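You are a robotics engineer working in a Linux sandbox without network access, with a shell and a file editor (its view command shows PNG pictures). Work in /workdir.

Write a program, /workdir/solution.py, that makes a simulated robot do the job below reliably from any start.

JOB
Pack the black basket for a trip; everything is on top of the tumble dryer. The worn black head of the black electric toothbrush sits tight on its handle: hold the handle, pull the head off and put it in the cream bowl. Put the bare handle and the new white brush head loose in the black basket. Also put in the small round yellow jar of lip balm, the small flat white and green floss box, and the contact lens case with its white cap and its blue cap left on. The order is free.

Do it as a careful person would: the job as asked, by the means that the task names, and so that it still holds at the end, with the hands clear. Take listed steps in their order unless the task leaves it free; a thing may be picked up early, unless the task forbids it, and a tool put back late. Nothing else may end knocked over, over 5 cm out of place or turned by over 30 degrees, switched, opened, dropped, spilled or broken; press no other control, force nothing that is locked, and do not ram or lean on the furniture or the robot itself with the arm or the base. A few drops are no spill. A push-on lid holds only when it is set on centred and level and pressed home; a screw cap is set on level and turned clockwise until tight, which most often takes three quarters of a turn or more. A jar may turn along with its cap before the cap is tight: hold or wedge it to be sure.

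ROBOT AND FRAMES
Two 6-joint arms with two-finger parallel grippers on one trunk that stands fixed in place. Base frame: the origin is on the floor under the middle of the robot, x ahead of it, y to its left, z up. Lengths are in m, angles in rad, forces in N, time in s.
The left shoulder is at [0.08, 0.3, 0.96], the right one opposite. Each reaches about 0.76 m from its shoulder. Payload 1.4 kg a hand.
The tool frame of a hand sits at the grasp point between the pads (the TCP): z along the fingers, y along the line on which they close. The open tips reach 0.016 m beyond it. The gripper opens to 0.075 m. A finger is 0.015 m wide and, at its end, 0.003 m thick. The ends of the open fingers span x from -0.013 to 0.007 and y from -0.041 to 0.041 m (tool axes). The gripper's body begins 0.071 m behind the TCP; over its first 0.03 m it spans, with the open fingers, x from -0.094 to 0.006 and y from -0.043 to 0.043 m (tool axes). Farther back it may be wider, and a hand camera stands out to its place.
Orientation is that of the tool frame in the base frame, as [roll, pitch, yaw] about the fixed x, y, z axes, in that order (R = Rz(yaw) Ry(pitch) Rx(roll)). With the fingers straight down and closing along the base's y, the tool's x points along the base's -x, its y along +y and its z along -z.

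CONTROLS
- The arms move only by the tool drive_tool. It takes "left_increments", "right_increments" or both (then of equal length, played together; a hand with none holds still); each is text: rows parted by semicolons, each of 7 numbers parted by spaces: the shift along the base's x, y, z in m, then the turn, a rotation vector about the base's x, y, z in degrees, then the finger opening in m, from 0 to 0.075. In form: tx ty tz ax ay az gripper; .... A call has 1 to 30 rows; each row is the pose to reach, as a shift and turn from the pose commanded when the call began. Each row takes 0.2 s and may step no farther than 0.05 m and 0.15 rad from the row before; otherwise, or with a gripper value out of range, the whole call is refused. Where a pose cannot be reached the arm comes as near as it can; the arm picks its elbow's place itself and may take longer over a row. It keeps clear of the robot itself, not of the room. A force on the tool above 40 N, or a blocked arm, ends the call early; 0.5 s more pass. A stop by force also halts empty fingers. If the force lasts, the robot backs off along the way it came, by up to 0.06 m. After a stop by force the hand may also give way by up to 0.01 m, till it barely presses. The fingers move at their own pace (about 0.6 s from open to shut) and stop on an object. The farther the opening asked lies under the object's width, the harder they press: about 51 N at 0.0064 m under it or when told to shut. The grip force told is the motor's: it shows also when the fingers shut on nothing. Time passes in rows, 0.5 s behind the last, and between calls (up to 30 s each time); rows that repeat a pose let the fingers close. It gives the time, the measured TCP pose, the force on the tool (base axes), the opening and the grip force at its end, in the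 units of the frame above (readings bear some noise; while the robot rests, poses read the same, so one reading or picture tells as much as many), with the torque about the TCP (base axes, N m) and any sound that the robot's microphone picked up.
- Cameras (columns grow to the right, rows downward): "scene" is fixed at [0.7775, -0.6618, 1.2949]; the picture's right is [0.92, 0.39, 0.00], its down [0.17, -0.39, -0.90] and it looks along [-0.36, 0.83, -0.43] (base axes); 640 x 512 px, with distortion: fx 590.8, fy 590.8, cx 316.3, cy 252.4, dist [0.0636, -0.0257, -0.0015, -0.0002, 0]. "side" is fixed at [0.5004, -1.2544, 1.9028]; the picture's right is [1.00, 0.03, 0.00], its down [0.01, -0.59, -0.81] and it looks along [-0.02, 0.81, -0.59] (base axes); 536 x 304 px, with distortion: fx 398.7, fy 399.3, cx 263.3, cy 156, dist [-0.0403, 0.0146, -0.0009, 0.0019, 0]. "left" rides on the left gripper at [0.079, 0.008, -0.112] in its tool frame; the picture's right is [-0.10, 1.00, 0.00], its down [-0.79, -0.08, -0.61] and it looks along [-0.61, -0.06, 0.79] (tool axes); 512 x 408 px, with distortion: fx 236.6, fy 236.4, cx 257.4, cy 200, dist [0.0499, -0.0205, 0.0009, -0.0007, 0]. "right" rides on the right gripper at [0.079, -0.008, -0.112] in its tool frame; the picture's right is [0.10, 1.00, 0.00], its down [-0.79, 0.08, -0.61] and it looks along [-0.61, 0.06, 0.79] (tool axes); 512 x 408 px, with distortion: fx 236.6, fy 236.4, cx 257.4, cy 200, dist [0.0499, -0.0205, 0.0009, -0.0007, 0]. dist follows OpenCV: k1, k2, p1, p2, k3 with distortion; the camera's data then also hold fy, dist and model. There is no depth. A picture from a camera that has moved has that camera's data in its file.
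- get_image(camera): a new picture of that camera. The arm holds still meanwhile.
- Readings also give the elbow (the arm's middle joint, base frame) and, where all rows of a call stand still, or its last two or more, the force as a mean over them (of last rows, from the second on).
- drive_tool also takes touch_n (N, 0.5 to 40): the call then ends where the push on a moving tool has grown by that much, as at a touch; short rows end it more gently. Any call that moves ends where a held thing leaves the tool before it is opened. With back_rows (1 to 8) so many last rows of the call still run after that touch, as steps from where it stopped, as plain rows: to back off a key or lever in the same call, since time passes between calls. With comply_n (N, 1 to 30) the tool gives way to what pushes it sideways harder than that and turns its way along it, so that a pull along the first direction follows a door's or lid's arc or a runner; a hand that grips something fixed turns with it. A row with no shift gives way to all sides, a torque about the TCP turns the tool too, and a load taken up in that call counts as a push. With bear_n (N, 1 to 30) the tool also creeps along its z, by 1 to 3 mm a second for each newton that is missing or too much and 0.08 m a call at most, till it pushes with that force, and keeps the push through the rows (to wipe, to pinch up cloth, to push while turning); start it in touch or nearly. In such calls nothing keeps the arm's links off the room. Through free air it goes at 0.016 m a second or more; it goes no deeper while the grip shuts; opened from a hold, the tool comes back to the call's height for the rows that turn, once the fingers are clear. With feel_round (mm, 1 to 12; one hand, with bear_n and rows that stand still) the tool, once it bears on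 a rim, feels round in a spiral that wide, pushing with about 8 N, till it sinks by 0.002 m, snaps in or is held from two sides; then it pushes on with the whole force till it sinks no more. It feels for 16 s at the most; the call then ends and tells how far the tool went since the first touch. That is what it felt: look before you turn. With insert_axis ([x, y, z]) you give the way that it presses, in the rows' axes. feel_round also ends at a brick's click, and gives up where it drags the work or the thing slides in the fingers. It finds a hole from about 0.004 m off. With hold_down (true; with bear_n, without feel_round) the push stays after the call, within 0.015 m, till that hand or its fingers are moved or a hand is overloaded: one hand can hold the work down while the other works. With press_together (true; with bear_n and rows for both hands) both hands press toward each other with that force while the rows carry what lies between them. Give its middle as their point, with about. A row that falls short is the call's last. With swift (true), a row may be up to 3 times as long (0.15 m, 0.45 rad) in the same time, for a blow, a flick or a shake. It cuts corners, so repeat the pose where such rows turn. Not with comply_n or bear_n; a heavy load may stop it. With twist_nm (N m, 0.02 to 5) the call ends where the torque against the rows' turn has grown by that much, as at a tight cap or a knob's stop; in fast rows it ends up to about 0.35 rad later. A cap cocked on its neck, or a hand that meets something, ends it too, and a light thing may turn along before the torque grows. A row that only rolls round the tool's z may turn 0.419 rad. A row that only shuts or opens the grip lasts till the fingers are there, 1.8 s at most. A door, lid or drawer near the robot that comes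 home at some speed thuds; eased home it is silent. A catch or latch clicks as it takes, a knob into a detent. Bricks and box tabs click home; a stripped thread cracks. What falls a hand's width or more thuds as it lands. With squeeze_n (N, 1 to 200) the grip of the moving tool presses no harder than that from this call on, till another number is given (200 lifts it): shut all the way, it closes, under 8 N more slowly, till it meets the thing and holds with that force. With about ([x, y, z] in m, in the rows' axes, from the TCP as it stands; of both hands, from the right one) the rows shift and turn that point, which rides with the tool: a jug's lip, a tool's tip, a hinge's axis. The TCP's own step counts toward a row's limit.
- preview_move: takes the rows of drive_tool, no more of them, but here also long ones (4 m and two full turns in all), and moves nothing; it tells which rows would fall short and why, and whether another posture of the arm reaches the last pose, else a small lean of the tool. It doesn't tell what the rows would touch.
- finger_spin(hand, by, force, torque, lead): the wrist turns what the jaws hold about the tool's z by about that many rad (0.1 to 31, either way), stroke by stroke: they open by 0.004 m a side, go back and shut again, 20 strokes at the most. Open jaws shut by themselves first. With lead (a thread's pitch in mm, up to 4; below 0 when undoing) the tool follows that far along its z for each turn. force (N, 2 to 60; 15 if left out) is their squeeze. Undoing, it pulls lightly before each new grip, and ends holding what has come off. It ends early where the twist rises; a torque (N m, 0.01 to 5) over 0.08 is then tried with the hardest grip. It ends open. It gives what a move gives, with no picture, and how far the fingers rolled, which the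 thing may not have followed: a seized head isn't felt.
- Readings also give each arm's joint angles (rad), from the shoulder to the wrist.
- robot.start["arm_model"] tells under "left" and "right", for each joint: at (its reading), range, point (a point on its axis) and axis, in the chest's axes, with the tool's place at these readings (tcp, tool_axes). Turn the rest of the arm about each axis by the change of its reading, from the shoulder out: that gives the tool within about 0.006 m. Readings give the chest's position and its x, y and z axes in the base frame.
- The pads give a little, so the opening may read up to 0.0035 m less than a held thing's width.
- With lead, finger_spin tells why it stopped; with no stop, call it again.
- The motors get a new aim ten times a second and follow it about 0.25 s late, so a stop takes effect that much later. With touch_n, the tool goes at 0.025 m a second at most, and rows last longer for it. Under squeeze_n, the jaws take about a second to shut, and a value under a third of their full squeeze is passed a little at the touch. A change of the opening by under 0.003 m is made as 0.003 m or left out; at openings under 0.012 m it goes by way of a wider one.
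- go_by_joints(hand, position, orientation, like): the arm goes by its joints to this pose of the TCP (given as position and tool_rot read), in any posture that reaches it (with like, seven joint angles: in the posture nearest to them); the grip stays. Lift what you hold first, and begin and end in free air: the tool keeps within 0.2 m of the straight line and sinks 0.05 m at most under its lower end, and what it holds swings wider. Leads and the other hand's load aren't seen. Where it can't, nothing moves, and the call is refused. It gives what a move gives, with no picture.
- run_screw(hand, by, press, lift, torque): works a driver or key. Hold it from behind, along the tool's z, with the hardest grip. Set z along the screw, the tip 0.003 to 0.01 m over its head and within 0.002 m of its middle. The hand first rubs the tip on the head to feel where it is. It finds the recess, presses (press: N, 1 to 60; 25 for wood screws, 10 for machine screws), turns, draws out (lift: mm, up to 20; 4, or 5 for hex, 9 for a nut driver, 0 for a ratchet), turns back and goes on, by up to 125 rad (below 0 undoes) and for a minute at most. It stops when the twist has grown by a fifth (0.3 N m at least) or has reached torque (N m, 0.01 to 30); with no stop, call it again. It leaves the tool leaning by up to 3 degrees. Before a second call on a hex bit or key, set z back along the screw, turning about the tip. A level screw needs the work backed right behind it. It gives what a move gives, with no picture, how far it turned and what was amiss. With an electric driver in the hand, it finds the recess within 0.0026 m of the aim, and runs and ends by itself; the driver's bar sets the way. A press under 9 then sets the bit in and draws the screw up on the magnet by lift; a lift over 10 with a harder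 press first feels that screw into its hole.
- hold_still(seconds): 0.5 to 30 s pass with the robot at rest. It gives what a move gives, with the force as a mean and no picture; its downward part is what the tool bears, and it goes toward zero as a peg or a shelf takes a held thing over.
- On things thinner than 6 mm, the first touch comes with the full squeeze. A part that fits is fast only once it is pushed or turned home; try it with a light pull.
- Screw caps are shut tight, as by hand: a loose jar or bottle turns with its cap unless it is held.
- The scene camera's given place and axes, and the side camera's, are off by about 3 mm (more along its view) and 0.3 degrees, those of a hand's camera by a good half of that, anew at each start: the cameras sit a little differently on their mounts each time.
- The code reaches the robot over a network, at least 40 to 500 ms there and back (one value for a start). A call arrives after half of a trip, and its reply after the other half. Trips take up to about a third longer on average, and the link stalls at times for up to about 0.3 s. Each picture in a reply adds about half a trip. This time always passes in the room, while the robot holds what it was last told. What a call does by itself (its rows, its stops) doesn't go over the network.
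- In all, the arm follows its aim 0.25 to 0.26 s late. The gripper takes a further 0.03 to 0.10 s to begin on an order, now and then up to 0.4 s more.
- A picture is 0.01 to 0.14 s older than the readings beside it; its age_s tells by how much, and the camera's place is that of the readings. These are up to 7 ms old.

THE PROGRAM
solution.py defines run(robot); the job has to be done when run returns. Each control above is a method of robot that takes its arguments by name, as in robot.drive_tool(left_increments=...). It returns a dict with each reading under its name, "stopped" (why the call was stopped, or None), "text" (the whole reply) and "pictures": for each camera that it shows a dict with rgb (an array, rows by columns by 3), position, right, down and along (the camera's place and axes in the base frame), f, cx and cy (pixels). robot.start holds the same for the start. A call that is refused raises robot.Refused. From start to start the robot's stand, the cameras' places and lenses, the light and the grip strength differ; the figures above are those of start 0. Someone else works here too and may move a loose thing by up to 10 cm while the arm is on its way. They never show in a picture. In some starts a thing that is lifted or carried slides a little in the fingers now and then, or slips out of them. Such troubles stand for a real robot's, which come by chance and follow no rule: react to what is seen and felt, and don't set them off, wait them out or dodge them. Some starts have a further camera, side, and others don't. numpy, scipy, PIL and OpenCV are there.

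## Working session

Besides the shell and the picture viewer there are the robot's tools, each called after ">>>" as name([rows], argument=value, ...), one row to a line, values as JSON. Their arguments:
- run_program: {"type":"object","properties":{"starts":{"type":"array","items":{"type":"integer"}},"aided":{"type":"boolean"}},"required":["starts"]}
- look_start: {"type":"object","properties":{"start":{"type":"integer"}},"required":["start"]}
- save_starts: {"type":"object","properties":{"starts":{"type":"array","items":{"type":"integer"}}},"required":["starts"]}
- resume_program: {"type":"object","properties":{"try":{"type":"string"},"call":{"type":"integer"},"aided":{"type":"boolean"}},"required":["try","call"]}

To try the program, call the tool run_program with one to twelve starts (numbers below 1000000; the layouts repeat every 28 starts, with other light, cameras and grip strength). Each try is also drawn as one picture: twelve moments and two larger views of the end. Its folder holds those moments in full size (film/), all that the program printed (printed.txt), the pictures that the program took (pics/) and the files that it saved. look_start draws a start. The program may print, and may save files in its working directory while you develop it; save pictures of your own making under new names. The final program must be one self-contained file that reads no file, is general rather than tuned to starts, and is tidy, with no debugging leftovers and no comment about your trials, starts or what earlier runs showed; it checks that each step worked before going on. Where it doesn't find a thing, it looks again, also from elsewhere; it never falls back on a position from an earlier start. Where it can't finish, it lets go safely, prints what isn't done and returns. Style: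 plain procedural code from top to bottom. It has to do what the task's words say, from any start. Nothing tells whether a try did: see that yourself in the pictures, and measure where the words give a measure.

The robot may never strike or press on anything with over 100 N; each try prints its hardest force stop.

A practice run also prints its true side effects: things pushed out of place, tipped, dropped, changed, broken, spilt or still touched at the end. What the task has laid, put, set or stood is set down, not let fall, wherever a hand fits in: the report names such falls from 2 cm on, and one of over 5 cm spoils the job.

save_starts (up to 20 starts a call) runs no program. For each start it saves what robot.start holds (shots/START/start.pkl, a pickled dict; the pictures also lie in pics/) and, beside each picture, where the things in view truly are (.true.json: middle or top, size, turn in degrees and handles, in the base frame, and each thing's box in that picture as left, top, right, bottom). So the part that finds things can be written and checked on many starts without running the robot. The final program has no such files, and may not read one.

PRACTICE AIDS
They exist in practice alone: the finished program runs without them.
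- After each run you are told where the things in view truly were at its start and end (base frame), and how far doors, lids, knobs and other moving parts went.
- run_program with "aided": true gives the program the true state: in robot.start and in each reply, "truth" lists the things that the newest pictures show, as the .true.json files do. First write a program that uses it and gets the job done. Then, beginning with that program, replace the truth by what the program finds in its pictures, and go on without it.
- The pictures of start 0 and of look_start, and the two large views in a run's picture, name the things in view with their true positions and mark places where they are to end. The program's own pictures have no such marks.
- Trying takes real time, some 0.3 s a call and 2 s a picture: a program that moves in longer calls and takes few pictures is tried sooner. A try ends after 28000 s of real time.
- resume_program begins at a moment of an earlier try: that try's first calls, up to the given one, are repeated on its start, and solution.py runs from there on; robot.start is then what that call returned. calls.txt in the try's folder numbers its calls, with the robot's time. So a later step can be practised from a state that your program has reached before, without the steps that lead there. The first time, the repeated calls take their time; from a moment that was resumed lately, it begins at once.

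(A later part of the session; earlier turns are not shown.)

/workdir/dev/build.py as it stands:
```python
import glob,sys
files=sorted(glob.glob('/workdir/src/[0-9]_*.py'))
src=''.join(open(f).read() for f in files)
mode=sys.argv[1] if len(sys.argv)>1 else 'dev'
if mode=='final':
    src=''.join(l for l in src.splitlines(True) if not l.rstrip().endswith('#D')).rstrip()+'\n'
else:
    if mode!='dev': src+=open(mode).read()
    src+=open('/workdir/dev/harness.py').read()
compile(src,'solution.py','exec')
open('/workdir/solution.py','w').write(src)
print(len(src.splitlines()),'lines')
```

```bash
cd /workdir && cat src/5_task.py
```

```text
# ---------------------------------------------------------------- looking about

# x, y, z, yaw and pitch of the left hand; the right hand takes their mirror images.
VIEWPOINTS = [(0.33, 0.27, 1.04, -15, 33), (0.42, 0.22, 1.01, -45, 28), (0.44, 0.24, 1.0, 0, 35),
              (0.35, 0.12, 1.04, -10, 18), (0.36, 0.30, 1.0, 5, 10), (0.5, 0.16, 1.0, -20, 38),
              (0.3, 0.1, 1.02, -30, 5)]
PARKING = (0.33, 0.36, 1.02, 0, 15)


def mirrored(hand, x, y, z, yaw, pitch):
    side = 1 if hand == "left" else -1
    return shift(x, side * y, z) @ pointing(side * yaw * DEG, pitch * DEG)


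def view_onto(hand, pose):
    """A pose from which the hand's camera looks steeply at this place."""
    way = bearing(hand, pose)
    return shift(*pose[:2, 3], top() + 0.145) @ turn("z", way) @ shift(-0.085) @ pointing(0.0, 12 * DEG)


def park(hand):
    """Takes an empty hand out of the other one's way."""
    goal = mirrored(hand, *PARKING)
    if not holds(hand) and np.linalg.norm(difference(tool_pose(hand), goal)[:3]) > 0.04:
        travel(hand, goal)


def look(hand, sought=()):
    """Takes a picture and brings the places of the things in it up to date."""
    view = make_view(hand, state["robot"].get_image(camera=hand)["pictures"][hand])
    if sight_basket(view):
        view["seen"].append("basket")
    for name in state["resting"]:
        known = state["places"].get(name)
        share = 0 if known is None else in_sight(view, name, known)
        pose = spot(view, name, known) if share > 0.3 else None
        missing = set(state["resting"]) - set(state["places"]) - set(state["packed"])
        due = (known is None or share > 0.9) and missing.isdisjoint(THINGS[name].get("lookalikes", ()))
        if pose is None and (due or name in sought):
            pose = spot(view, name)
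        if pose is not None:
            state["places"][name] = pose
            view["seen"].append(name)
    log("look", hand, errors(view))  #D
    return view


def search(name, hands, viewpoints=VIEWPOINTS):
    """Looks for a thing, first where it was last; tells whether it showed on the top."""
    last = state["places"].get(name, state["lost"].get(name))
    hands = sorted(hands, key=lambda hand: 0 if last is None else np.abs(bearing(hand, last)))
    tour = [(hand, mirrored(hand, *viewpoint)) for hand in hands for viewpoint in viewpoints]
    if last is not None:
        tour.insert(0, (hands[0], view_onto(hands[0], last)))
    for hand, viewpoint in tour:
        park(other_hand(hand))
        if not holds(hand):
            state["gaps"][hand] = FULL_OPEN
        travel(hand, viewpoint)
        view = look(hand, [name])
        if name in view["seen"]:
            return True
        if name in state["lost"] and shows_inside(view, name):
            state["resting"].remove(name)
            state["packed"][name] = shift(*GOALS[name][1:], FLOOR)
            return False
    return False


def empty_hands():
    return [hand for hand in HANDS if not holds(hand)]


def holder_of(name):
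    return next((hand for hand in HANDS if holds(hand) and state["held"][hand][0] == name), None)


def find(name):
    return name in state["places"] or search(name, empty_hands())


def look_round():
    for hand in HANDS:
        for viewpoint in VIEWPOINTS[:3]:
            travel(hand, mirrored(hand, *viewpoint))
            look(hand)
        park(hand)


def survey():
    """Finds the things on the top, and with the basket the errors of both arms; tells whether the basket showed."""
    play({hand: between(state["commanded"][hand], shift(0, 0, 0.1) @ state["commanded"][hand], ROW_STEP)
          for hand in HANDS})
    look_round()
    if not find("basket"):
        return False
    for name in state["resting"]:
        if name != "mug":
            find(name)
    points = np.concatenate([moved(pose, thing_points(name))[:, :2] for name, pose in state["places"].items()])
    state["known top"] = points.min(0), points.max(0)
    return True


def has_moved(name, earlier):
    """Whether a thing's place is now clearly another one; a round thing keeps its earlier heading."""
    if not THINGS[name]["period"]:
        state["places"][name] = on_top(*state["places"][name][:2, 3], heading(earlier))
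    return np.abs(difference(earlier, state["places"][name]) / np.repeat([0.013, 0.17], 3)).max() > 1


# ---------------------------------------------------------------- taking and setting down

def grip(hand, name, path, width):
    """Brings the open fingers along a path, down to the top, and shuts them; tells whether they have the thing."""
    clear = approach(hand, path[:-1])
    slack = max(pressing(hand), 0) if clear else 0
    if clear:
        approach(hand, [shift(0, 0, -0.004) @ path[-1]])
    height = lowest(tool_pose(hand), finger_tips(finger_gap(hand)))
    log("down", clear, height, "miss", difference(tool_pose(hand), path[-1])[:3], state["reading"][hand + "_contact_force"], "press", pressing(hand))  #D
    nudge(hand, np.r_[0, 0, max(pressing(hand) - slack, 0) + 0.001, 0, 0, 0])
    if height < 0.004 + THINGS[name]["size"][3] / 4:
        peek(hand)  #D
        set_gap(hand, 0, squeeze_n=200 if name in ("toothbrush", "handle") else 20)
        state["widths"][hand] = finger_gap(hand)
        log("gap", finger_gap(hand), state["reading"][hand + "_finger_force"])  #D
        if THINGS[name].get("narrowest", width) - 0.007 < finger_gap(hand) < width + 0.007:
            return True
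    back_off(hand, open_for(width))
    return False


def back_off(hand, gap):
    """Opens the fingers and draws them back from what lies between them."""
    set_gap(hand, gap)
    nudge(hand, np.r_[-0.05 * tool_pose(hand)[:3, 2] + [0, 0, 0.01], 0, 0, 0], 0.012)


def close_on(hand, name, grasp, width, confirmed):
    """Goes over a resting thing, looks at it again and grips it; tells whether the fingers have it.

    Unless its place is confirmed in another way, a thing that does not show is left to be searched for.
    """
    place = state["places"][name]
    log("grasp", name, hand, place @ grasp)  #D
    state["gaps"][hand] = open_for(width)
    if not travel(hand, hover_over(place @ grasp)):
        return False
    if name not in look(hand, [name])["seen"] and not confirmed:
        state["lost"][name] = state["places"].pop(name)
        return False
    if has_moved(name, place):
        return False
    return grip(hand, name, [state["places"][name] @ grasp @ shift(0, 0, back) for back in (-0.03, -0.012, 0)], width)


def in_hand(hand, name, place):
    """The pose, in the tool's frame, of a thing that lay at this place when the fingers shut on it."""
    tool = shift(0, 0, -lowest(tool_pose(hand), finger_tips(finger_gap(hand)))) @ tool_pose(hand)
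    pose = inv(tool) @ place
    along = inv(pose)[0, 3] if THINGS[name]["size"][0] > 0.03 else 0
    pose[1, 3] -= moved(pose, np.array([[along, 0, middle_of(name)[2]]]))[0, 1]
    return pose


def note_load(hand, name):
    state["resting"].remove(name)
    state["held"][hand] = (name, in_hand(hand, name, state["places"].pop(name)))


def draw_clear(hand, name):
    """Slides a gripped thing sideways to where it has more room, and lets go of it."""
    place = state["places"][name]
    asides = span(-0.07, 0.07, 0.01)
    options = place @ shift(0, asides)
    merits = room_to_roll(name, options, obstacles(name)) - 0.05 * np.abs(asides)
    state["places"][name] = options[merits.argmax()]
    start, change = tool_pose(hand), state["places"][name][:3, 3] - place[:3, 3]
    approach(hand, [shift(*step) @ start for step in (0.3 * change + [0, 0, 0.004], change + [0, 0, 0.004], change)])
    back_off(hand, finger_gap(hand) + 0.026)


def pick(name):
    """Takes a thing from the top with the hand that suits it best; gives that hand, or None.

    A long thing that has rolled against something is first drawn clear by one end.
    """
    missed_at = None
    for _ in range(6):
        if not find(name):
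            break
        confirmed = missed_at is not None and not has_moved(name, missed_at)
        plan = best_grasp(name, [(hand, option) for hand in empty_hands() for option in grips_for(hand, name)])
        ends = THINGS[name].get("ends", []) if plan[0] < CRAMPED else []
        by_end = best_grasp(name, [(hand, option) for hand in empty_hands() for option in ends])
        cramped = by_end[0] > plan[0] + 0.03
        merit, grasp, width, hand = by_end if cramped else plan
        log("pick", name, plan[0], by_end[0])  #D
        if merit < HOPELESS:
            break
        park(other_hand(hand))
        gripped = close_on(hand, name, grasp, width, confirmed)
        missed_at = None if name in state["places"] else state["lost"][name]
        if gripped and cramped:
            draw_clear(hand, name)
        elif gripped:
            note_load(hand, name)
            return hand
    return None


def set_down(hand, place):
    """Lays the hand's load on the top at this place, still between the fingers; tells whether it got there."""
    name, pose = state["held"][hand]
    goal = place @ inv(pose)
    if not travel(hand, shift(0, 0, 0.025) @ goal):
        return False
    approach(hand, [shift(0, 0, 0.01) @ goal, goal, shift(0, 0, -0.003) @ goal])
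    log("set down", name, inv(state["places"]["basket"]) @ place, difference(tool_pose(hand), goal)[:3], pressing(hand))  #D
    if not holds(hand):
        return False
    nudge(hand, difference(state["commanded"][hand], read_pose(hand)))
    peek(hand)  #D
    place = tool_pose(hand) @ state["held"].pop(hand)[1]
    state["places"][name] = on_top(*place[:2, 3], heading(place))
    state["resting"].append(name)
    return True


def shift_grip(hand, name, grasp, width):
    """Takes a new grip on a thing just set down; the fingers stay at its sides, so that it cannot roll away."""
    set_gap(hand, finger_gap(hand) + 0.016)
    start, goal = tool_pose(hand), state["places"][name] @ grasp
    path = [shift(0, 0, 0.005) @ displaced(start, share * difference(start, goal)) for share in (0.3, 1)]
    return grip(hand, name, path + [goal], width)


def put_away(hand):
    """Sets the hand's load down in its vessel."""
    if not holds(hand):
        return
    name = state["held"][hand][0]
    vessel = GOALS[name][0]
    confirmed = False
    park(other_hand(hand))
    for _ in range(5):
        if not holds(hand):
            return
        way = plan_placing(hand, vessel)
        place = state["places"][vessel]
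        if not travel(hand, place @ way[0]):
            continue
        if vessel not in look(hand, [vessel])["seen"] and not confirmed:
            log("NOVESSEL")  #D
            confirmed = search(vessel, [hand])
            continue
        if has_moved(vessel, place):
            continue
        path = state["places"][vessel] @ way
        approach(hand, [*path, path[-1]])
        log("placed", pressing(hand) < BLOCKED, inv(state["places"][vessel]) @ tool_pose(hand), "miss", difference(tool_pose(hand), path[-1])[:3], state["reading"][hand + "_contact_force"], pressing(hand))  #D
        peek(hand)  #D
        if holds(hand) and lowest(tool_pose(hand), load_points(hand)) < 0.046:
            nudge(hand, np.r_[0, 0, max(pressing(hand) - 0.004, 0), 0, 0, 0])
            pose = inv(state["places"][vessel]) @ tool_pose(hand) @ state["held"].pop(hand)[1]
            set_gap(hand, release_gap(hand))
            state["packed"][name] = settled(name, pose)
        approach(hand, [pose for pose in path[::-1] if pose[2, 3] > tool_pose(hand)[2, 3] + 0.005])
        peek(hand)  #D


def let_go(hand):
    """Lays a load that cannot be put away on a free part of the top, and draws the hand away."""
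    if not holds(hand):
        return
    if not set_down(hand, plan_rest(hand)) and holds(hand):
        height = lowest(tool_pose(hand), load_points(hand))
        approach(hand, between(tool_pose(hand), shift(0, 0, -height) @ tool_pose(hand), 0.015))
        note_loss(hand)
    back_off(hand, FULL_OPEN)


def pack(name):
    """Brings a thing into its vessel, also after it has slipped or been moved."""
    for _ in range(5):
        hand = None if name in state["packed"] else holder_of(name) or pick(name)
        if hand is None:
            return
        put_away(hand)
        let_go(hand)


# ---------------------------------------------------------------- the toothbrush

def between_fingers(pose):
    """The toothbrush's pose in the tool's frame, once the fingers have centred it and lined it up."""
    middle = middle_of("toothbrush")
    x, _, z = moved(pose, middle[None])[0]
    lean = np.arctan2(-pose[2, 0], pose[0, 0])
    return shift(x, 0, z) @ turn("y", lean) @ turn("x", np.pi * (pose[0, 0] > 0)) @ shift(*-middle)


def hand_over(giver):
    """Passes the toothbrush to the other hand, so that it is never laid on the power button on its underside."""
    taker, pose = other_hand(giver), state["held"][giver][1]
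    place, grasp = plan_handover(giver)
    state["gaps"][taker] = 0.06
    if not travel(giver, place @ inv(pose)) or not travel(taker, hover_over(tool_pose(giver) @ pose @ grasp)):
        return
    approach(taker, [tool_pose(giver) @ pose @ grasp @ shift(0, 0, back) for back in (-0.025, -0.008, 0)])
    peek(taker)  #D
    set_gap(taker, 0, squeeze_n=200)
    state["widths"][taker] = finger_gap(taker)
    log("handover gap", finger_gap(taker))  #D
    empty = taker
    if holds(giver) and abs(finger_gap(taker) - state["widths"][giver]) < 0.005:
        state["held"] = {taker: ("toothbrush", between_fingers(inv(tool_pose(taker)) @ tool_pose(giver) @ pose))}
        empty = giver
    back_off(empty, 0.055)
    park(empty)


def pull(shares):
    """Draws the two hands apart along the toothbrush that both grip; tells whether its head came off."""
    place = state["places"]["toothbrush"]
    parts = {"left": ("worn head", place @ shift(HEAD_ON_HANDLE, 0, HANDLE_AXIS - HEAD_AXIS)),
             "right": ("handle", place)}
    poses = {hand: in_hand(hand, *parts[hand]) for hand in HANDS}
    before = dict(state["commanded"])
    play({hand: between(before[hand], shift(0, 0, 0.015) @ before[hand], 0.008) for hand in HANDS})
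    start = strained = {hand: tool_pose(hand) for hand in HANDS}
    off = False
    for _ in range(14):
        if not off:
            strained = {hand: tool_pose(hand) for hand in HANDS}
        play({hand: between(pose, shift(*0.02 * shares[hand] * place[:3, 0]) @ pose, 0.005)
              for hand, pose in state["commanded"].items()})
        left, right = (difference(start[hand], tool_pose(hand))[:3] @ place[:3, 0] for hand in HANDS)
        gripping = all(finger_gap(hand) > 0.6 * state["widths"][hand] for hand in HANDS)
        off = off or "pop" in state["reading"]["text"] or (gripping and right - left > 0.06)
        log("pull", *[(inv(place)[:3, :3] @ difference(start[hand], tool_pose(hand)).reshape(2, 3).T).T.ravel().round(3) for hand in HANDS], *[finger_gap(hand) for hand in HANDS], "pop" in state["reading"]["text"])  #D
        if not gripping or (off and right - left > 0.04):
            break
    if not off:
        play({hand: between(state["commanded"][hand], before[hand], 0.01) for hand in HANDS})
        return False
    del state["places"]["toothbrush"]
    state["resting"].remove("toothbrush")
    for hand in HANDS:
        give = difference(start[hand], strained[hand])[3:] @ start[hand][:3, 1]
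        state["held"][hand] = (parts[hand][0], turn("y", -give) @ poses[hand])
    return True


def take_apart():
    """Holds the toothbrush's handle and pulls its head off; tells whether the head came off."""
    turned = False
    for _ in range(4):
        giver = pick("toothbrush")
        if giver is None:
            return False
        for _ in range(2):
            if not turned and holds(giver):
                hand_over(giver)
                turned = holds(other_hand(giver))
        carrier = holder_of("toothbrush")
        if carrier is None:
            continue
        place, grasps, shares = plan_pull(carrier)
        if not set_down(carrier, place):
            let_go(carrier)
            continue
        if not shift_grip(carrier, "toothbrush", grasps[carrier], PULL_GRIPS[carrier][3]):
            continue
        helper = other_hand(carrier)
        if any(close_on(helper, "toothbrush", grasps[helper], PULL_GRIPS[helper][3], True) for _ in range(3)):
            if pull(shares):
                return True
            back_off(helper, open_for(PULL_GRIPS[helper][3]))
        back_off(carrier, FULL_OPEN)
    return False


def level_handle():
    """The pull turns and shifts the handle in the fingers; a new grip on the top levels it, a look tells the rest."""
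    if holds("right") and set_down("right", plan_rest("right")):
        option = THINGS["handle"]["grips"][0]
        if shift_grip("right", "handle", plan_grasp("right", "handle", option)[1], option[3]):
            note_load("right", "handle")
            sight_handle(look("right"))
            peek("right")  #D


# ---------------------------------------------------------------- the job

def check_packed():
    """Looks over the top again and packs what still shows there, also from close by."""
    names = [name for name in GOALS if name in state["packed"] or name in state["resting"]]
    state["resting"] += [name for name in names if name not in state["resting"]]
    look_round()
    state["resting"] = [name for name in state["resting"] if name in state["places"]]
    for name in names:
        if name in state["places"] and search(name, empty_hands(), []):
            log("STILL OUT", name, state["places"][name])  #D
            state["packed"].pop(name, None)
            pack(name)


def do_job():
    if not survey():
        return
    for name in ("floss", "lip balm", "lens case", "new head"):
        pack(name)
    if find("bowl") and take_apart():
        put_away("left")
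        let_go("left")
        park("left")
        level_handle()
        pack("handle")
        pack("worn head")
    check_packed()


def clear_hands():
    for hand in HANDS:
        let_go(hand)
        park(hand)


def run(robot):
    begin(robot)
    for stage in (do_job, clear_hands):
        try:
            stage()
        except robot.Refused as refusal:
            print("A call was refused:", refusal)
    for name, (vessel, _, _) in GOALS.items():
        if name not in state["packed"]:
            print(f"Not done: the {name} is not known to be in the {vessel}.")
    log("packed", list(state["packed"]))  #D
```

```bash
cd /workdir && python dev/build.py final && awk 'length>120' solution.py | wc -l && grep -n "#D\|peek\|truth\|open(\|pickle\|log(" solution.py; wc -l solution.py; cp solution.py dev/final_v10.py; cp -r src dev/src_v10; python -m pyflakes solution.py 2>&1 | head; python -c "import ast;ast.parse(open('solution.py').read())"
```

```text
1675 lines
0
418:        black=-np.log(np.minimum(light, 0.7) + 0.05) / 0.5,
419:        white=np.log(np.maximum(light, 0.15)) / 0.05,
1675 solution.py
python3.13: No module named pyflakes
```

>>> run_program(starts=[104,105,106,107,108,109,110,111,112,113,114,115])

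```text
start 104: the program ran to its end; ended at 351 s after 198 calls; force stops 0; side effects: none; picture: runs/038_start104/film.png
truly, at the start (base frame, m): electric toothbrush middle [0.506, 0.17, 0.866], turned -90.0 degrees; black brush basket top [0.48, 0.03, 0.853], turned 0.0 degrees; lip balm jar middle [0.54, -0.08, 0.863], turned -90.0 degrees; sealed floss box middle [0.47, 0.27, 0.858], turned -90.0 degrees; contact lens case middle [0.45, -0.09, 0.856], turned 0.0 degrees; new brush head middle [0.519, -0.181, 0.856], turned 0.0 degrees; tumble dryer water tank middle [0.378, 0.258, 0.768], slid to 0.0 (shut 0.0, open 0.2); worn brush head middle [0.389, 0.17, 0.865], turned -90.0 degrees; tumble dryer start button middle [0.304, -0.185, 0.76], slid to -0.0 (shut 0.0, open 0.002); lather bowl middle [0.6, 0.27, 0.873], turned -90.0 degrees; washing machine start button middle [0.324, 0.445, 0.76], slid to -0.0 (shut 0.0, open 0.002); white lens case cap middle [0.434, -0.09, 0.86], turned 0.0 degrees; blue lens case cap middle [0.466, -0.09, 0.86], turned 0.0 degrees; black brush basket middle [0.48, 0.03, 0.895], turned 0.0 degrees; blue hand towel middle [0.581, 0.535, 0.858], its own corners [[0.428, 0.434, 0.855], [0.728, 0.434, 0.854], [0.729, 0.442, 0.863], [0.431, 0.443, 0.864]], 58% lying open; tooth mug middle [0.7, -0.15, 0.898], turned -90.0 degrees
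truly, at the end (base frame, m): electric toothbrush middle [0.487, 0.017, 0.884], turned 86.0 degrees; black brush basket top [0.479, 0.03, 0.853], turned 1.0 degrees; lip balm jar middle [0.533, 0.044, 0.867], turned -75.0 degrees; sealed floss box middle [0.444, 0.021, 0.862], turned 180.0 degrees; new brush head middle [0.457, 0.063, 0.869], turned 156.0 degrees; tumble dryer start button middle [0.304, -0.185, 0.76], slid to -0.0 (shut 0.0, open 0.002); worn brush head middle [0.597, 0.279, 0.881], turned -86.0 degrees; lather bowl middle [0.6, 0.27, 0.873], turned -90.0 degrees; blue hand towel middle [0.581, 0.535, 0.858], its own corners [[0.428, 0.434, 0.855], [0.728, 0.434, 0.854], [0.729, 0.442, 0.863], [0.431, 0.443, 0.864]], 58% lying open; tumble dryer power button middle [0.304, -0.08, 0.76], slid to -0.0 (shut 0.0, open 0.002); black brush basket middle [0.479, 0.03, 0.895], turned 1.0 degrees; tooth mug middle [0.7, -0.15, 0.898], turned -90.0 degrees
truly, parts that move: tumble dryer water tank slides from 0 (shut) to 200 (open) mm: 0 at the start, 0 to 0 on the way, 0 at the end; tumble dryer start button slides from 0 (shut) to 2 (open) mm: -0 at the start, -0 to -0 on the way, -0 at the end; washing machine start button slides from 0 (shut) to 2 (open) mm: -0 at the start, -0 to -0 on the way, -0 at the end; tumble dryer program dial turns from 0 (shut) to 315 (open) degrees: 0 at the start, 0 to 0 on the way, 0 at the end; washing machine program dial turns from 0 (shut) to 315 (open) degrees: 0 at the start, 0 to 0 on the way, 0 at the end; toothbrush power button slides from 0 (shut) to 3 (open) mm: -0 at the start, -0 to -0 on the way, -0 at the end; tumble dryer power button slides from 0 (shut) to 2 (open) mm: -0 at the start, -0 to -0 on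 the way, -0 at the end

start 105: the program ran to its end; ended at 368 s after 213 calls; force stops 0; side effects: none; picture: runs/038_start105/film.png
truly, at the start (base frame, m): electric toothbrush middle [0.556, 0.12, 0.866], turned -90.0 degrees; black brush basket top [0.53, -0.02, 0.853], turned 0.0 degrees; lip balm jar middle [0.59, -0.13, 0.863], turned -90.0 degrees; sealed floss box middle [0.52, 0.22, 0.858], turned -90.0 degrees; contact lens case middle [0.5, -0.14, 0.856], turned 0.0 degrees; new brush head middle [0.569, -0.231, 0.856], turned 0.0 degrees; tumble dryer start button middle [0.354, -0.235, 0.76], slid to -0.0 (shut 0.0, open 0.002); tumble dryer water tank middle [0.428, 0.208, 0.768], slid to 0.0 (shut 0.0, open 0.2); washing machine start button middle [0.374, 0.395, 0.76], slid to -0.0 (shut 0.0, open 0.002); white lens case cap middle [0.484, -0.14, 0.86], turned 0.0 degrees; worn brush head middle [0.439, 0.12, 0.865], turned -90.0 degrees; blue lens case cap middle [0.516, -0.14, 0.86], turned 0.0 degrees; tumble dryer power button middle [0.354, -0.13, 0.76], slid to -0.0 (shut 0.0, open 0.002); washing machine power button middle [0.374, 0.5, 0.76], slid to -0.0 (shut 0.0, open 0.002); lather bowl middle [0.65, 0.22, 0.873], turned -90.0 degrees; tumble dryer program dial middle [0.346, 0.025, 0.776], turned to 0.0 degrees (shut 0.0, open 315.0)
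truly, at the end (base frame, m): electric toothbrush middle [0.531, -0.012, 0.897], turned 93.0 degrees; black brush basket top [0.529, -0.021, 0.853], turned 1.0 degrees; lip balm jar middle [0.581, -0.006, 0.867], turned -64.0 degrees; sealed floss box middle [0.516, -0.024, 0.862], turned 177.0 degrees; new brush head middle [0.494, -0.016, 0.875], turned 3.0 degrees; tumble dryer start button middle [0.354, -0.235, 0.76], slid to -0.0 (shut 0.0, open 0.002); tumble dryer water tank middle [0.428, 0.208, 0.768], slid to 0.0 (shut 0.0, open 0.2); tumble dryer power button middle [0.354, -0.13, 0.76], slid to -0.0 (shut 0.0, open 0.002); blue hand towel middle [0.631, 0.485, 0.858], its own corners [[0.478, 0.384, 0.855], [0.778, 0.384, 0.854], [0.779, 0.392, 0.863], [0.481, 0.393, 0.864]], 58% lying open; lather bowl middle [0.65, 0.22, 0.873], turned -90.0 degrees; worn brush head middle [0.661, 0.222, 0.881], turned 118.0 degrees; tumble dryer program dial middle [0.346, 0.025, 0.776], turned to 0.0 degrees (shut 0.0, open 315.0); black brush basket middle [0.529, -0.021, 0.895], turned 1.0 degrees; blue lens case cap middle [0.546, -0.002, 0.869], turned 92.0 degrees
truly, parts that move: tumble dryer start button slides from 0 (shut) to 2 (open) mm: -0 at the start, -0 to -0 on the way, -0 at the end; tumble dryer water tank slides from 0 (shut) to 200 (open) mm: 0 at the start, 0 to 0 on the way, 0 at the end; washing machine start button slides from 0 (shut) to 2 (open) mm: -0 at the start, -0 to -0 on the way, -0 at the end; tumble dryer power button slides from 0 (shut) to 2 (open) mm: -0 at the start, -0 to -0 on the way, -0 at the end; washing machine power button slides from 0 (shut) to 2 (open) mm: -0 at the start, -0 to -0 on the way, -0 at the end; tumble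 dryer program dial turns from 0 (shut) to 315 (open) degrees: 0 at the start, 0 to 0 on the way, 0 at the end; washing machine program dial turns from 0 (shut) to 315 (open) degrees: 0 at the start, 0 to 0 on the way, 0 at the end; tumble dryer door turns from 0 (shut) to 130 (open) degrees: 0 at the start, 0 to 0 on the way, 0 at the end

start 106: the program ran to its end; ended at 429 s after 266 calls; force stops 0; side effects: right basket was pushed out of place; picture: runs/038_start106/film.png
truly, at the start (base frame, m): electric toothbrush middle [0.506, 0.22, 0.866], turned -90.0 degrees; black brush basket top [0.48, 0.08, 0.853], turned 0.0 degrees; lip balm jar middle [0.54, -0.03, 0.863], turned -90.0 degrees; sealed floss box middle [0.47, 0.32, 0.858], turned -90.0 degrees; contact lens case middle [0.45, -0.04, 0.856], turned 0.0 degrees; new brush head middle [0.519, -0.131, 0.856], turned 0.0 degrees; worn brush head middle [0.389, 0.22, 0.865], turned -90.0 degrees; tumble dryer water tank middle [0.378, 0.308, 0.768], slid to 0.0 (shut 0.0, open 0.2); lather bowl middle [0.6, 0.32, 0.873], turned -90.0 degrees; tumble dryer start button middle [0.304, -0.135, 0.76], slid to -0.0 (shut 0.0, open 0.002); tumble dryer program dial middle [0.296, 0.125, 0.776], turned to 0.0 degrees (shut 0.0, open 315.0); black brush basket middle [0.48, 0.08, 0.895], turned 0.0 degrees; washing machine start button middle [0.324, 0.495, 0.76], slid to -0.0 (shut 0.0, open 0.002); white lens case cap middle [0.434, -0.04, 0.86], turned 0.0 degrees; blue lens case cap middle [0.466, -0.04, 0.86], turned 0.0 degrees; tumble dryer power button middle [0.304, -0.03, 0.76], slid to -0.0 (shut 0.0, open 0.002)
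truly, at the end (base frame, m): electric toothbrush middle [0.419, 0.028, 0.954], turned -164.0 degrees; black brush basket top [0.514, 0.006, 0.853], turned -31.0 degrees; lip balm jar middle [0.555, -0.002, 0.867], turned -99.0 degrees; sealed floss box middle [0.481, 0.021, 0.862], turned 151.0 degrees; new brush head middle [0.491, 0.051, 0.868], turned -88.0 degrees; tumble dryer water tank middle [0.378, 0.308, 0.768], slid to 0.0 (shut 0.0, open 0.2); worn brush head middle [0.6, 0.322, 0.881], turned -44.0 degrees; washing machine start button middle [0.324, 0.495, 0.76], slid to -0.0 (shut 0.0, open 0.002); lather bowl middle [0.606, 0.323, 0.873], turned -90.0 degrees; tumble dryer program dial middle [0.296, 0.125, 0.776], turned to 0.0 degrees (shut 0.0, open 315.0); tumble dryer start button middle [0.304, -0.135, 0.76], slid to -0.0 (shut 0.0, open 0.002); washing machine power button middle [0.324, 0.6, 0.76], slid to -0.0 (shut 0.0, open 0.002); blue hand towel middle [0.581, 0.585, 0.858], its own corners [[0.428, 0.484, 0.855], [0.728, 0.484, 0.854], [0.729, 0.492, 0.863], [0.431, 0.493, 0.864]], 58% lying open; blue lens case cap middle [0.533, 0.023, 0.868], turned 65.0 degrees; black brush basket middle [0.514, 0.006, 0.895], turned -31.0 degrees; white lens case cap middle [0.519, -0.006, 0.868], turned 65.0 degrees
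truly, parts that move: tumble dryer water tank slides from 0 (shut) to 200 (open) mm: 0 at the start, 0 to 0 on the way, 0 at the end; tumble dryer start button slides from 0 (shut) to 2 (open) mm: -0 at the start, -0 to -0 on the way, -0 at the end; tumble dryer program dial turns from 0 (shut) to 315 (open) degrees: 0 at the start, 0 to 0 on the way, 0 at the end; washing machine start button slides from 0 (shut) to 2 (open) mm: -0 at the start, -0 to -0 on the way, -0 at the end; tumble dryer power button slides from 0 (shut) to 2 (open) mm: -0 at the start, -0 to -0 on the way, -0 at the end; washing machine power button slides from 0 (shut) to 2 (open) mm: -0 at the start, -0 to -0 on the way, -0 at the end; toothbrush power button slides from 0 (shut) to 3 (open) mm: -0 at the start, -0 to -0 on the way, -0 at the end
Not done: the handle is not known to be in the basket.

start 107: the program ran to its end; ended at 354 s after 212 calls; force stops 0; side effects: none; picture: runs/038_start107/film.png
truly, at the start (base frame, m): electric toothbrush middle [0.506, 0.17, 0.866], turned -90.0 degrees; black brush basket top [0.48, 0.03, 0.853], turned 0.0 degrees; lip balm jar middle [0.54, -0.08, 0.863], turned -90.0 degrees; sealed floss box middle [0.47, 0.27, 0.858], turned -90.0 degrees; contact lens case middle [0.45, -0.09, 0.856], turned 0.0 degrees; new brush head middle [0.519, -0.181, 0.856], turned 0.0 degrees; tumble dryer water tank middle [0.378, 0.258, 0.768], slid to 0.0 (shut 0.0, open 0.2); worn brush head middle [0.389, 0.17, 0.865], turned -90.0 degrees; lather bowl middle [0.6, 0.27, 0.873], turned -90.0 degrees; white lens case cap middle [0.434, -0.09, 0.86], turned 0.0 degrees; blue lens case cap middle [0.466, -0.09, 0.86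], turned 0.0 degrees; tumble dryer program dial middle [0.296, 0.075, 0.776], turned to 0.0 degrees (shut 0.0, open 315.0); black brush basket middle [0.48, 0.03, 0.895], turned 0.0 degrees; blue hand towel middle [0.581, 0.535, 0.858], its own corners [[0.428, 0.434, 0.855], [0.728, 0.434, 0.854], [0.729, 0.442, 0.863], [0.431, 0.443, 0.864]], 58% lying open; tooth mug middle [0.7, -0.15, 0.898], turned -90.0 degrees
truly, at the end (base frame, m): electric toothbrush middle [0.472, 0.051, 0.886], turned 109.0 degrees; black brush basket top [0.482, 0.03, 0.853], turned 0.0 degrees; lip balm jar middle [0.522, 0.047, 0.867], turned -87.0 degrees; sealed floss box middle [0.454, 0.019, 0.862], turned -173.0 degrees; new brush head middle [0.468, 0.024, 0.876], turned -87.0 degrees; tumble dryer water tank middle [0.378, 0.258, 0.768], slid to 0.0 (shut 0.0, open 0.2); tumble dryer start button middle [0.304, -0.185, 0.76], slid to -0.0 (shut 0.0, open 0.002); worn brush head middle [0.608, 0.276, 0.88], turned -132.0 degrees; lather bowl middle [0.6, 0.27, 0.873], turned -90.0 degrees; blue hand towel middle [0.581, 0.535, 0.858], its own corners [[0.428, 0.434, 0.855], [0.728, 0.434, 0.854], [0.729, 0.442, 0.863], [0.431, 0.443, 0.864]], 58% lying open; tumble dryer power button middle [0.304, -0.08, 0.76], slid to -0.0 (shut 0.0, open 0.002); tumble dryer program dial middle [0.296, 0.075, 0.776], turned to 0.0 degrees (shut 0.0, open 315.0); blue lens case cap middle [0.488, 0.045, 0.864], turned 97.0 degrees; black brush basket middle [0.482, 0.03, 0.895], turned 0.0 degrees; white lens case cap middle [0.491, 0.013, 0.864], turned 97.0 degrees; tooth mug middle [0.7, -0.15, 0.898], turned -90.0 degrees
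truly, parts that move: tumble dryer water tank slides from 0 (shut) to 200 (open) mm: 0 at the start, 0 to 0 on the way, 0 at the end; tumble dryer program dial turns from 0 (shut) to 315 (open) degrees: 0 at the start, 0 to 0 on the way, 0 at the end; tumble dryer power button slides from 0 (shut) to 2 (open) mm: -0 at the start, -0 to -0 on the way, -0 at the end; washing machine program dial turns from 0 (shut) to 315 (open) degrees: 0 at the start, 0 to 0 on the way, 0 at the end; toothbrush power button slides from 0 (shut) to 3 (open) mm: 0.7 at the start, -0 to 0.7 on the way, -0 at the end; tumble dryer door turns from 0 (shut) to 130 (open) degrees: 0 at the start, 0 to 0 on the way, 0 at the end; tumble dryer start button slides from 0 (shut) to 2 (open) mm: -0 at the start, -0 to -0 on the way, -0 at the end

start 108: the program ran to its end; ended at 360 s after 201 calls; force stops 0; side effects: toothbrush on the floor; toothbrush/cap on the floor; picture: runs/038_start108/film.png
truly, at the start (base frame, m): electric toothbrush middle [0.556, 0.12, 0.866], turned -90.0 degrees; black brush basket top [0.53, -0.02, 0.853], turned 0.0 degrees; lip balm jar middle [0.59, -0.13, 0.863], turned -90.0 degrees; sealed floss box middle [0.52, 0.22, 0.858], turned -90.0 degrees; contact lens case middle [0.5, -0.14, 0.856], turned 0.0 degrees; new brush head middle [0.569, -0.231, 0.856], turned 0.0 degrees; tumble dryer start button middle [0.354, -0.235, 0.76], slid to -0.0 (shut 0.0, open 0.002); tumble dryer water tank middle [0.428, 0.208, 0.768], slid to 0.0 (shut 0.0, open 0.2); washing machine start button middle [0.374, 0.395, 0.76], slid to -0.0 (shut 0.0, open 0.002); white lens case cap middle [0.484, -0.14, 0.86], turned 0.0 degrees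; worn brush head middle [0.439, 0.12, 0.865], turned -90.0 degrees; blue lens case cap middle [0.516, -0.14, 0.86], turned 0.0 degrees; tumble dryer power button middle [0.354, -0.13, 0.76], slid to -0.0 (shut 0.0, open 0.002); washing machine power button middle [0.374, 0.5, 0.76], slid to -0.0 (shut 0.0, open 0.002); lather bowl middle [0.65, 0.22, 0.873], turned -90.0 degrees; blue hand towel middle [0.631, 0.485, 0.858], its own corners [[0.478, 0.384, 0.855], [0.778, 0.384, 0.854], [0.779, 0.392, 0.863], [0.481, 0.393, 0.864]], 58% lying open
truly, at the end (base frame, m): electric toothbrush middle [-0.231, 0.268, 0.014], turned 58.0 degrees; black brush basket top [0.53, -0.02, 0.853], turned 0.0 degrees; lip balm jar middle [0.579, -0.013, 0.867], turned -62.0 degrees; sealed floss box middle [0.509, -0.024, 0.862], turned -89.0 degrees; new brush head middle [0.493, -0.016, 0.875], turned 62.0 degrees; tumble dryer start button middle [0.354, -0.235, 0.76], slid to -0.0 (shut 0.0, open 0.002); tumble dryer water tank middle [0.428, 0.208, 0.768], slid to 0.0 (shut 0.0, open 0.2); tumble dryer power button middle [0.354, -0.13, 0.76], slid to -0.0 (shut 0.0, open 0.002); blue hand towel middle [0.631, 0.485, 0.858], its own corners [[0.478, 0.384, 0.855], [0.778, 0.384, 0.854], [0.779, 0.392, 0.863], [0.481, 0.393, 0.864]], 58% lying open; lather bowl middle [0.65, 0.22, 0.873], turned -90.0 degrees; black brush basket middle [0.53, -0.02, 0.895], turned 0.0 degrees; blue lens case cap middle [0.546, -0.001, 0.869], turned 91.0 degrees
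truly, parts that move: tumble dryer start button slides from 0 (shut) to 2 (open) mm: -0 at the start, -0 to -0 on the way, -0 at the end; tumble dryer water tank slides from 0 (shut) to 200 (open) mm: 0 at the start, 0 to 0 on the way, 0 at the end; washing machine start button slides from 0 (shut) to 2 (open) mm: -0 at the start, -0 to -0 on the way, -0 at the end; tumble dryer power button slides from 0 (shut) to 2 (open) mm: -0 at the start, -0 to -0 on the way, -0 at the end; washing machine power button slides from 0 (shut) to 2 (open) mm: -0 at the start, -0 to -0 on the way, -0 at the end; tumble dryer program dial turns from 0 (shut) to 315 (open) degrees: 0 at the start, 0 to 0 on the way, 0 at the end; toothbrush power button slides from 0 (shut) to 3 (open) mm: -0 at the start, -0 to -0 on the way, -0 at the end; washing machine program dial turns from 0 (shut) to 315 (open) degrees: 0 at the start, 0 to 0 on the way, 0 at the end
Not done: the worn head is not known to be in the bowl.
Not done: the handle is not known to be in the basket.

start 109: the program ran to its end; ended at 330 s after 196 calls; force stops 0; side effects: none; picture: runs/038_start109/film.png
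truly, at the start (base frame, m): electric toothbrush middle [0.506, 0.22, 0.866], turned -90.0 degrees; black brush basket top [0.48, 0.08, 0.853], turned 0.0 degrees; lip balm jar middle [0.54, -0.03, 0.863], turned -90.0 degrees; sealed floss box middle [0.47, 0.32, 0.858], turned -90.0 degrees; contact lens case middle [0.45, -0.04, 0.856], turned 0.0 degrees; new brush head middle [0.519, -0.131, 0.856], turned 0.0 degrees; worn brush head middle [0.389, 0.22, 0.865], turned -90.0 degrees; tumble dryer water tank middle [0.378, 0.308, 0.768], slid to 0.0 (shut 0.0, open 0.2); lather bowl middle [0.6, 0.32, 0.873], turned -90.0 degrees; tumble dryer start button middle [0.304, -0.135, 0.76], slid to -0.0 (shut 0.0, open 0.002); tumble dryer program dial middle [0.296, 0.125, 0.776], turned to 0.0 degrees (shut 0.0, open 315.0); black brush basket middle [0.48, 0.08, 0.895], turned 0.0 degrees; washing machine start button middle [0.324, 0.495, 0.76], slid to -0.0 (shut 0.0, open 0.002); white lens case cap middle [0.434, -0.04, 0.86], turned 0.0 degrees; blue lens case cap middle [0.466, -0.04, 0.86], turned 0.0 degrees; blue hand towel middle [0.581, 0.585, 0.858], its own corners [[0.428, 0.484, 0.855], [0.728, 0.484, 0.854], [0.729, 0.492, 0.863], [0.431, 0.493, 0.864]], 58% lying open
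truly, at the end (base frame, m): electric toothbrush middle [0.49, 0.079, 0.885], turned -83.0 degrees; black brush basket top [0.48, 0.08, 0.853], turned 0.0 degrees; lip balm jar middle [0.525, 0.101, 0.867], turned -71.0 degrees; sealed floss box middle [0.442, 0.081, 0.862], turned -179.0 degrees; new brush head middle [0.451, 0.109, 0.879], turned -82.0 degrees; tumble dryer water tank middle [0.378, 0.308, 0.768], slid to 0.0 (shut 0.0, open 0.2); worn brush head middle [0.605, 0.331, 0.883], turned 122.0 degrees; lather bowl middle [0.6, 0.32, 0.873], turned -90.0 degrees; tumble dryer start button middle [0.304, -0.135, 0.76], slid to -0.0 (shut 0.0, open 0.002); tumble dryer program dial middle [0.296, 0.125, 0.776], turned to 0.0 degrees (shut 0.0, open 315.0); blue lens case cap middle [0.49, 0.1, 0.866], turned 84.0 degrees; black brush basket middle [0.48, 0.08, 0.895], turned 0.0 degrees; white lens case cap middle [0.487, 0.068, 0.866], turned 84.0 degrees; blue hand towel middle [0.581, 0.585, 0.858], its own corners [[0.428, 0.484, 0.855], [0.728, 0.484, 0.854], [0.729, 0.492, 0.863], [0.431, 0.493, 0.864]], 58% lying open
truly, parts that move: tumble dryer water tank slides from 0 (shut) to 200 (open) mm: 0 at the start, 0 to 0 on the way, 0 at the end; tumble dryer start button slides from 0 (shut) to 2 (open) mm: -0 at the start, -0 to -0 on the way, -0 at the end; tumble dryer program dial turns from 0 (shut) to 315 (open) degrees: 0 at the start, 0 to 0 on the way, 0 at the end; washing machine start button slides from 0 (shut) to 2 (open) mm: -0 at the start, -0 to -0 on the way, -0 at the end; tumble dryer power button slides from 0 (shut) to 2 (open) mm: -0 at the start, -0 to -0 on the way, -0 at the end; tumble dryer door turns from 0 (shut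) to 130 (open) degrees: 0 at the start, 0 to 0 on the way, 0 at the end; toothbrush power button slides from 0 (shut) to 3 (open) mm: -0 at the start, -0 to -0 on the way, -0 at the end

start 110: the program ran to its end; ended at 341 s after 196 calls; force stops 0; side effects: none; picture: runs/038_start110/film.png
truly, at the start (base frame, m): electric toothbrush middle [0.506, 0.17, 0.866], turned -90.0 degrees; black brush basket top [0.48, 0.03, 0.853], turned 0.0 degrees; lip balm jar middle [0.54, -0.08, 0.863], turned -90.0 degrees; sealed floss box middle [0.47, 0.27, 0.858], turned -90.0 degrees; contact lens case middle [0.45, -0.09, 0.856], turned 0.0 degrees; new brush head middle [0.519, -0.181, 0.856], turned 0.0 degrees; tumble dryer water tank middle [0.378, 0.258, 0.768], slid to 0.0 (shut 0.0, open 0.2); worn brush head middle [0.389, 0.17, 0.865], turned -90.0 degrees; tumble dryer start button middle [0.304, -0.185, 0.76], slid to -0.0 (shut 0.0, open 0.002); washing machine start button middle [0.324, 0.445, 0.76], slid to -0.0 (shut 0.0, open 0.002); lather bowl middle [0.6, 0.27, 0.873], turned -90.0 degrees; white lens case cap middle [0.434, -0.09, 0.86], turned 0.0 degrees; blue lens case cap middle [0.466, -0.09, 0.86], turned 0.0 degrees; tumble dryer power button middle [0.304, -0.08, 0.76], slid to -0.0 (shut 0.0, open 0.002); tumble dryer program dial middle [0.296, 0.075, 0.776], turned to 0.0 degrees (shut 0.0, open 315.0); black brush basket middle [0.48, 0.03, 0.895], turned 0.0 degrees
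truly, at the end (base frame, m): electric toothbrush middle [0.491, 0.018, 0.884], turned 88.0 degrees; black brush basket top [0.482, 0.03, 0.853], turned 0.0 degrees; lip balm jar middle [0.53, 0.049, 0.867], turned -85.0 degrees; sealed floss box middle [0.449, 0.022, 0.862], turned -178.0 degrees; new brush head middle [0.458, 0.04, 0.876], turned 6.0 degrees; washing machine start button middle [0.324, 0.445, 0.76], slid to -0.0 (shut 0.0, open 0.002); tumble dryer water tank middle [0.378, 0.258, 0.768], slid to 0.0 (shut 0.0, open 0.2); tumble dryer start button middle [0.304, -0.185, 0.76], slid to -0.0 (shut 0.0, open 0.002); lather bowl middle [0.6, 0.27, 0.873], turned -90.0 degrees; worn brush head middle [0.607, 0.259, 0.882], turned 79.0 degrees; blue hand towel middle [0.581, 0.535, 0.858], its own corners [[0.428, 0.434, 0.855], [0.728, 0.434, 0.854], [0.729, 0.442, 0.863], [0.431, 0.443, 0.864]], 58% lying open; tumble dryer power button middle [0.304, -0.08, 0.76], slid to -0.0 (shut 0.0, open 0.002); tumble dryer program dial middle [0.296, 0.075, 0.776], turned to 0.0 degrees (shut 0.0, open 315.0); blue lens case cap middle [0.496, 0.051, 0.864], turned 87.0 degrees; black brush basket middle [0.482, 0.03, 0.895], turned 0.0 degrees; washing machine program dial middle [0.316, 0.705, 0.776], turned to 0.0 degrees (shut 0.0, open 315.0)
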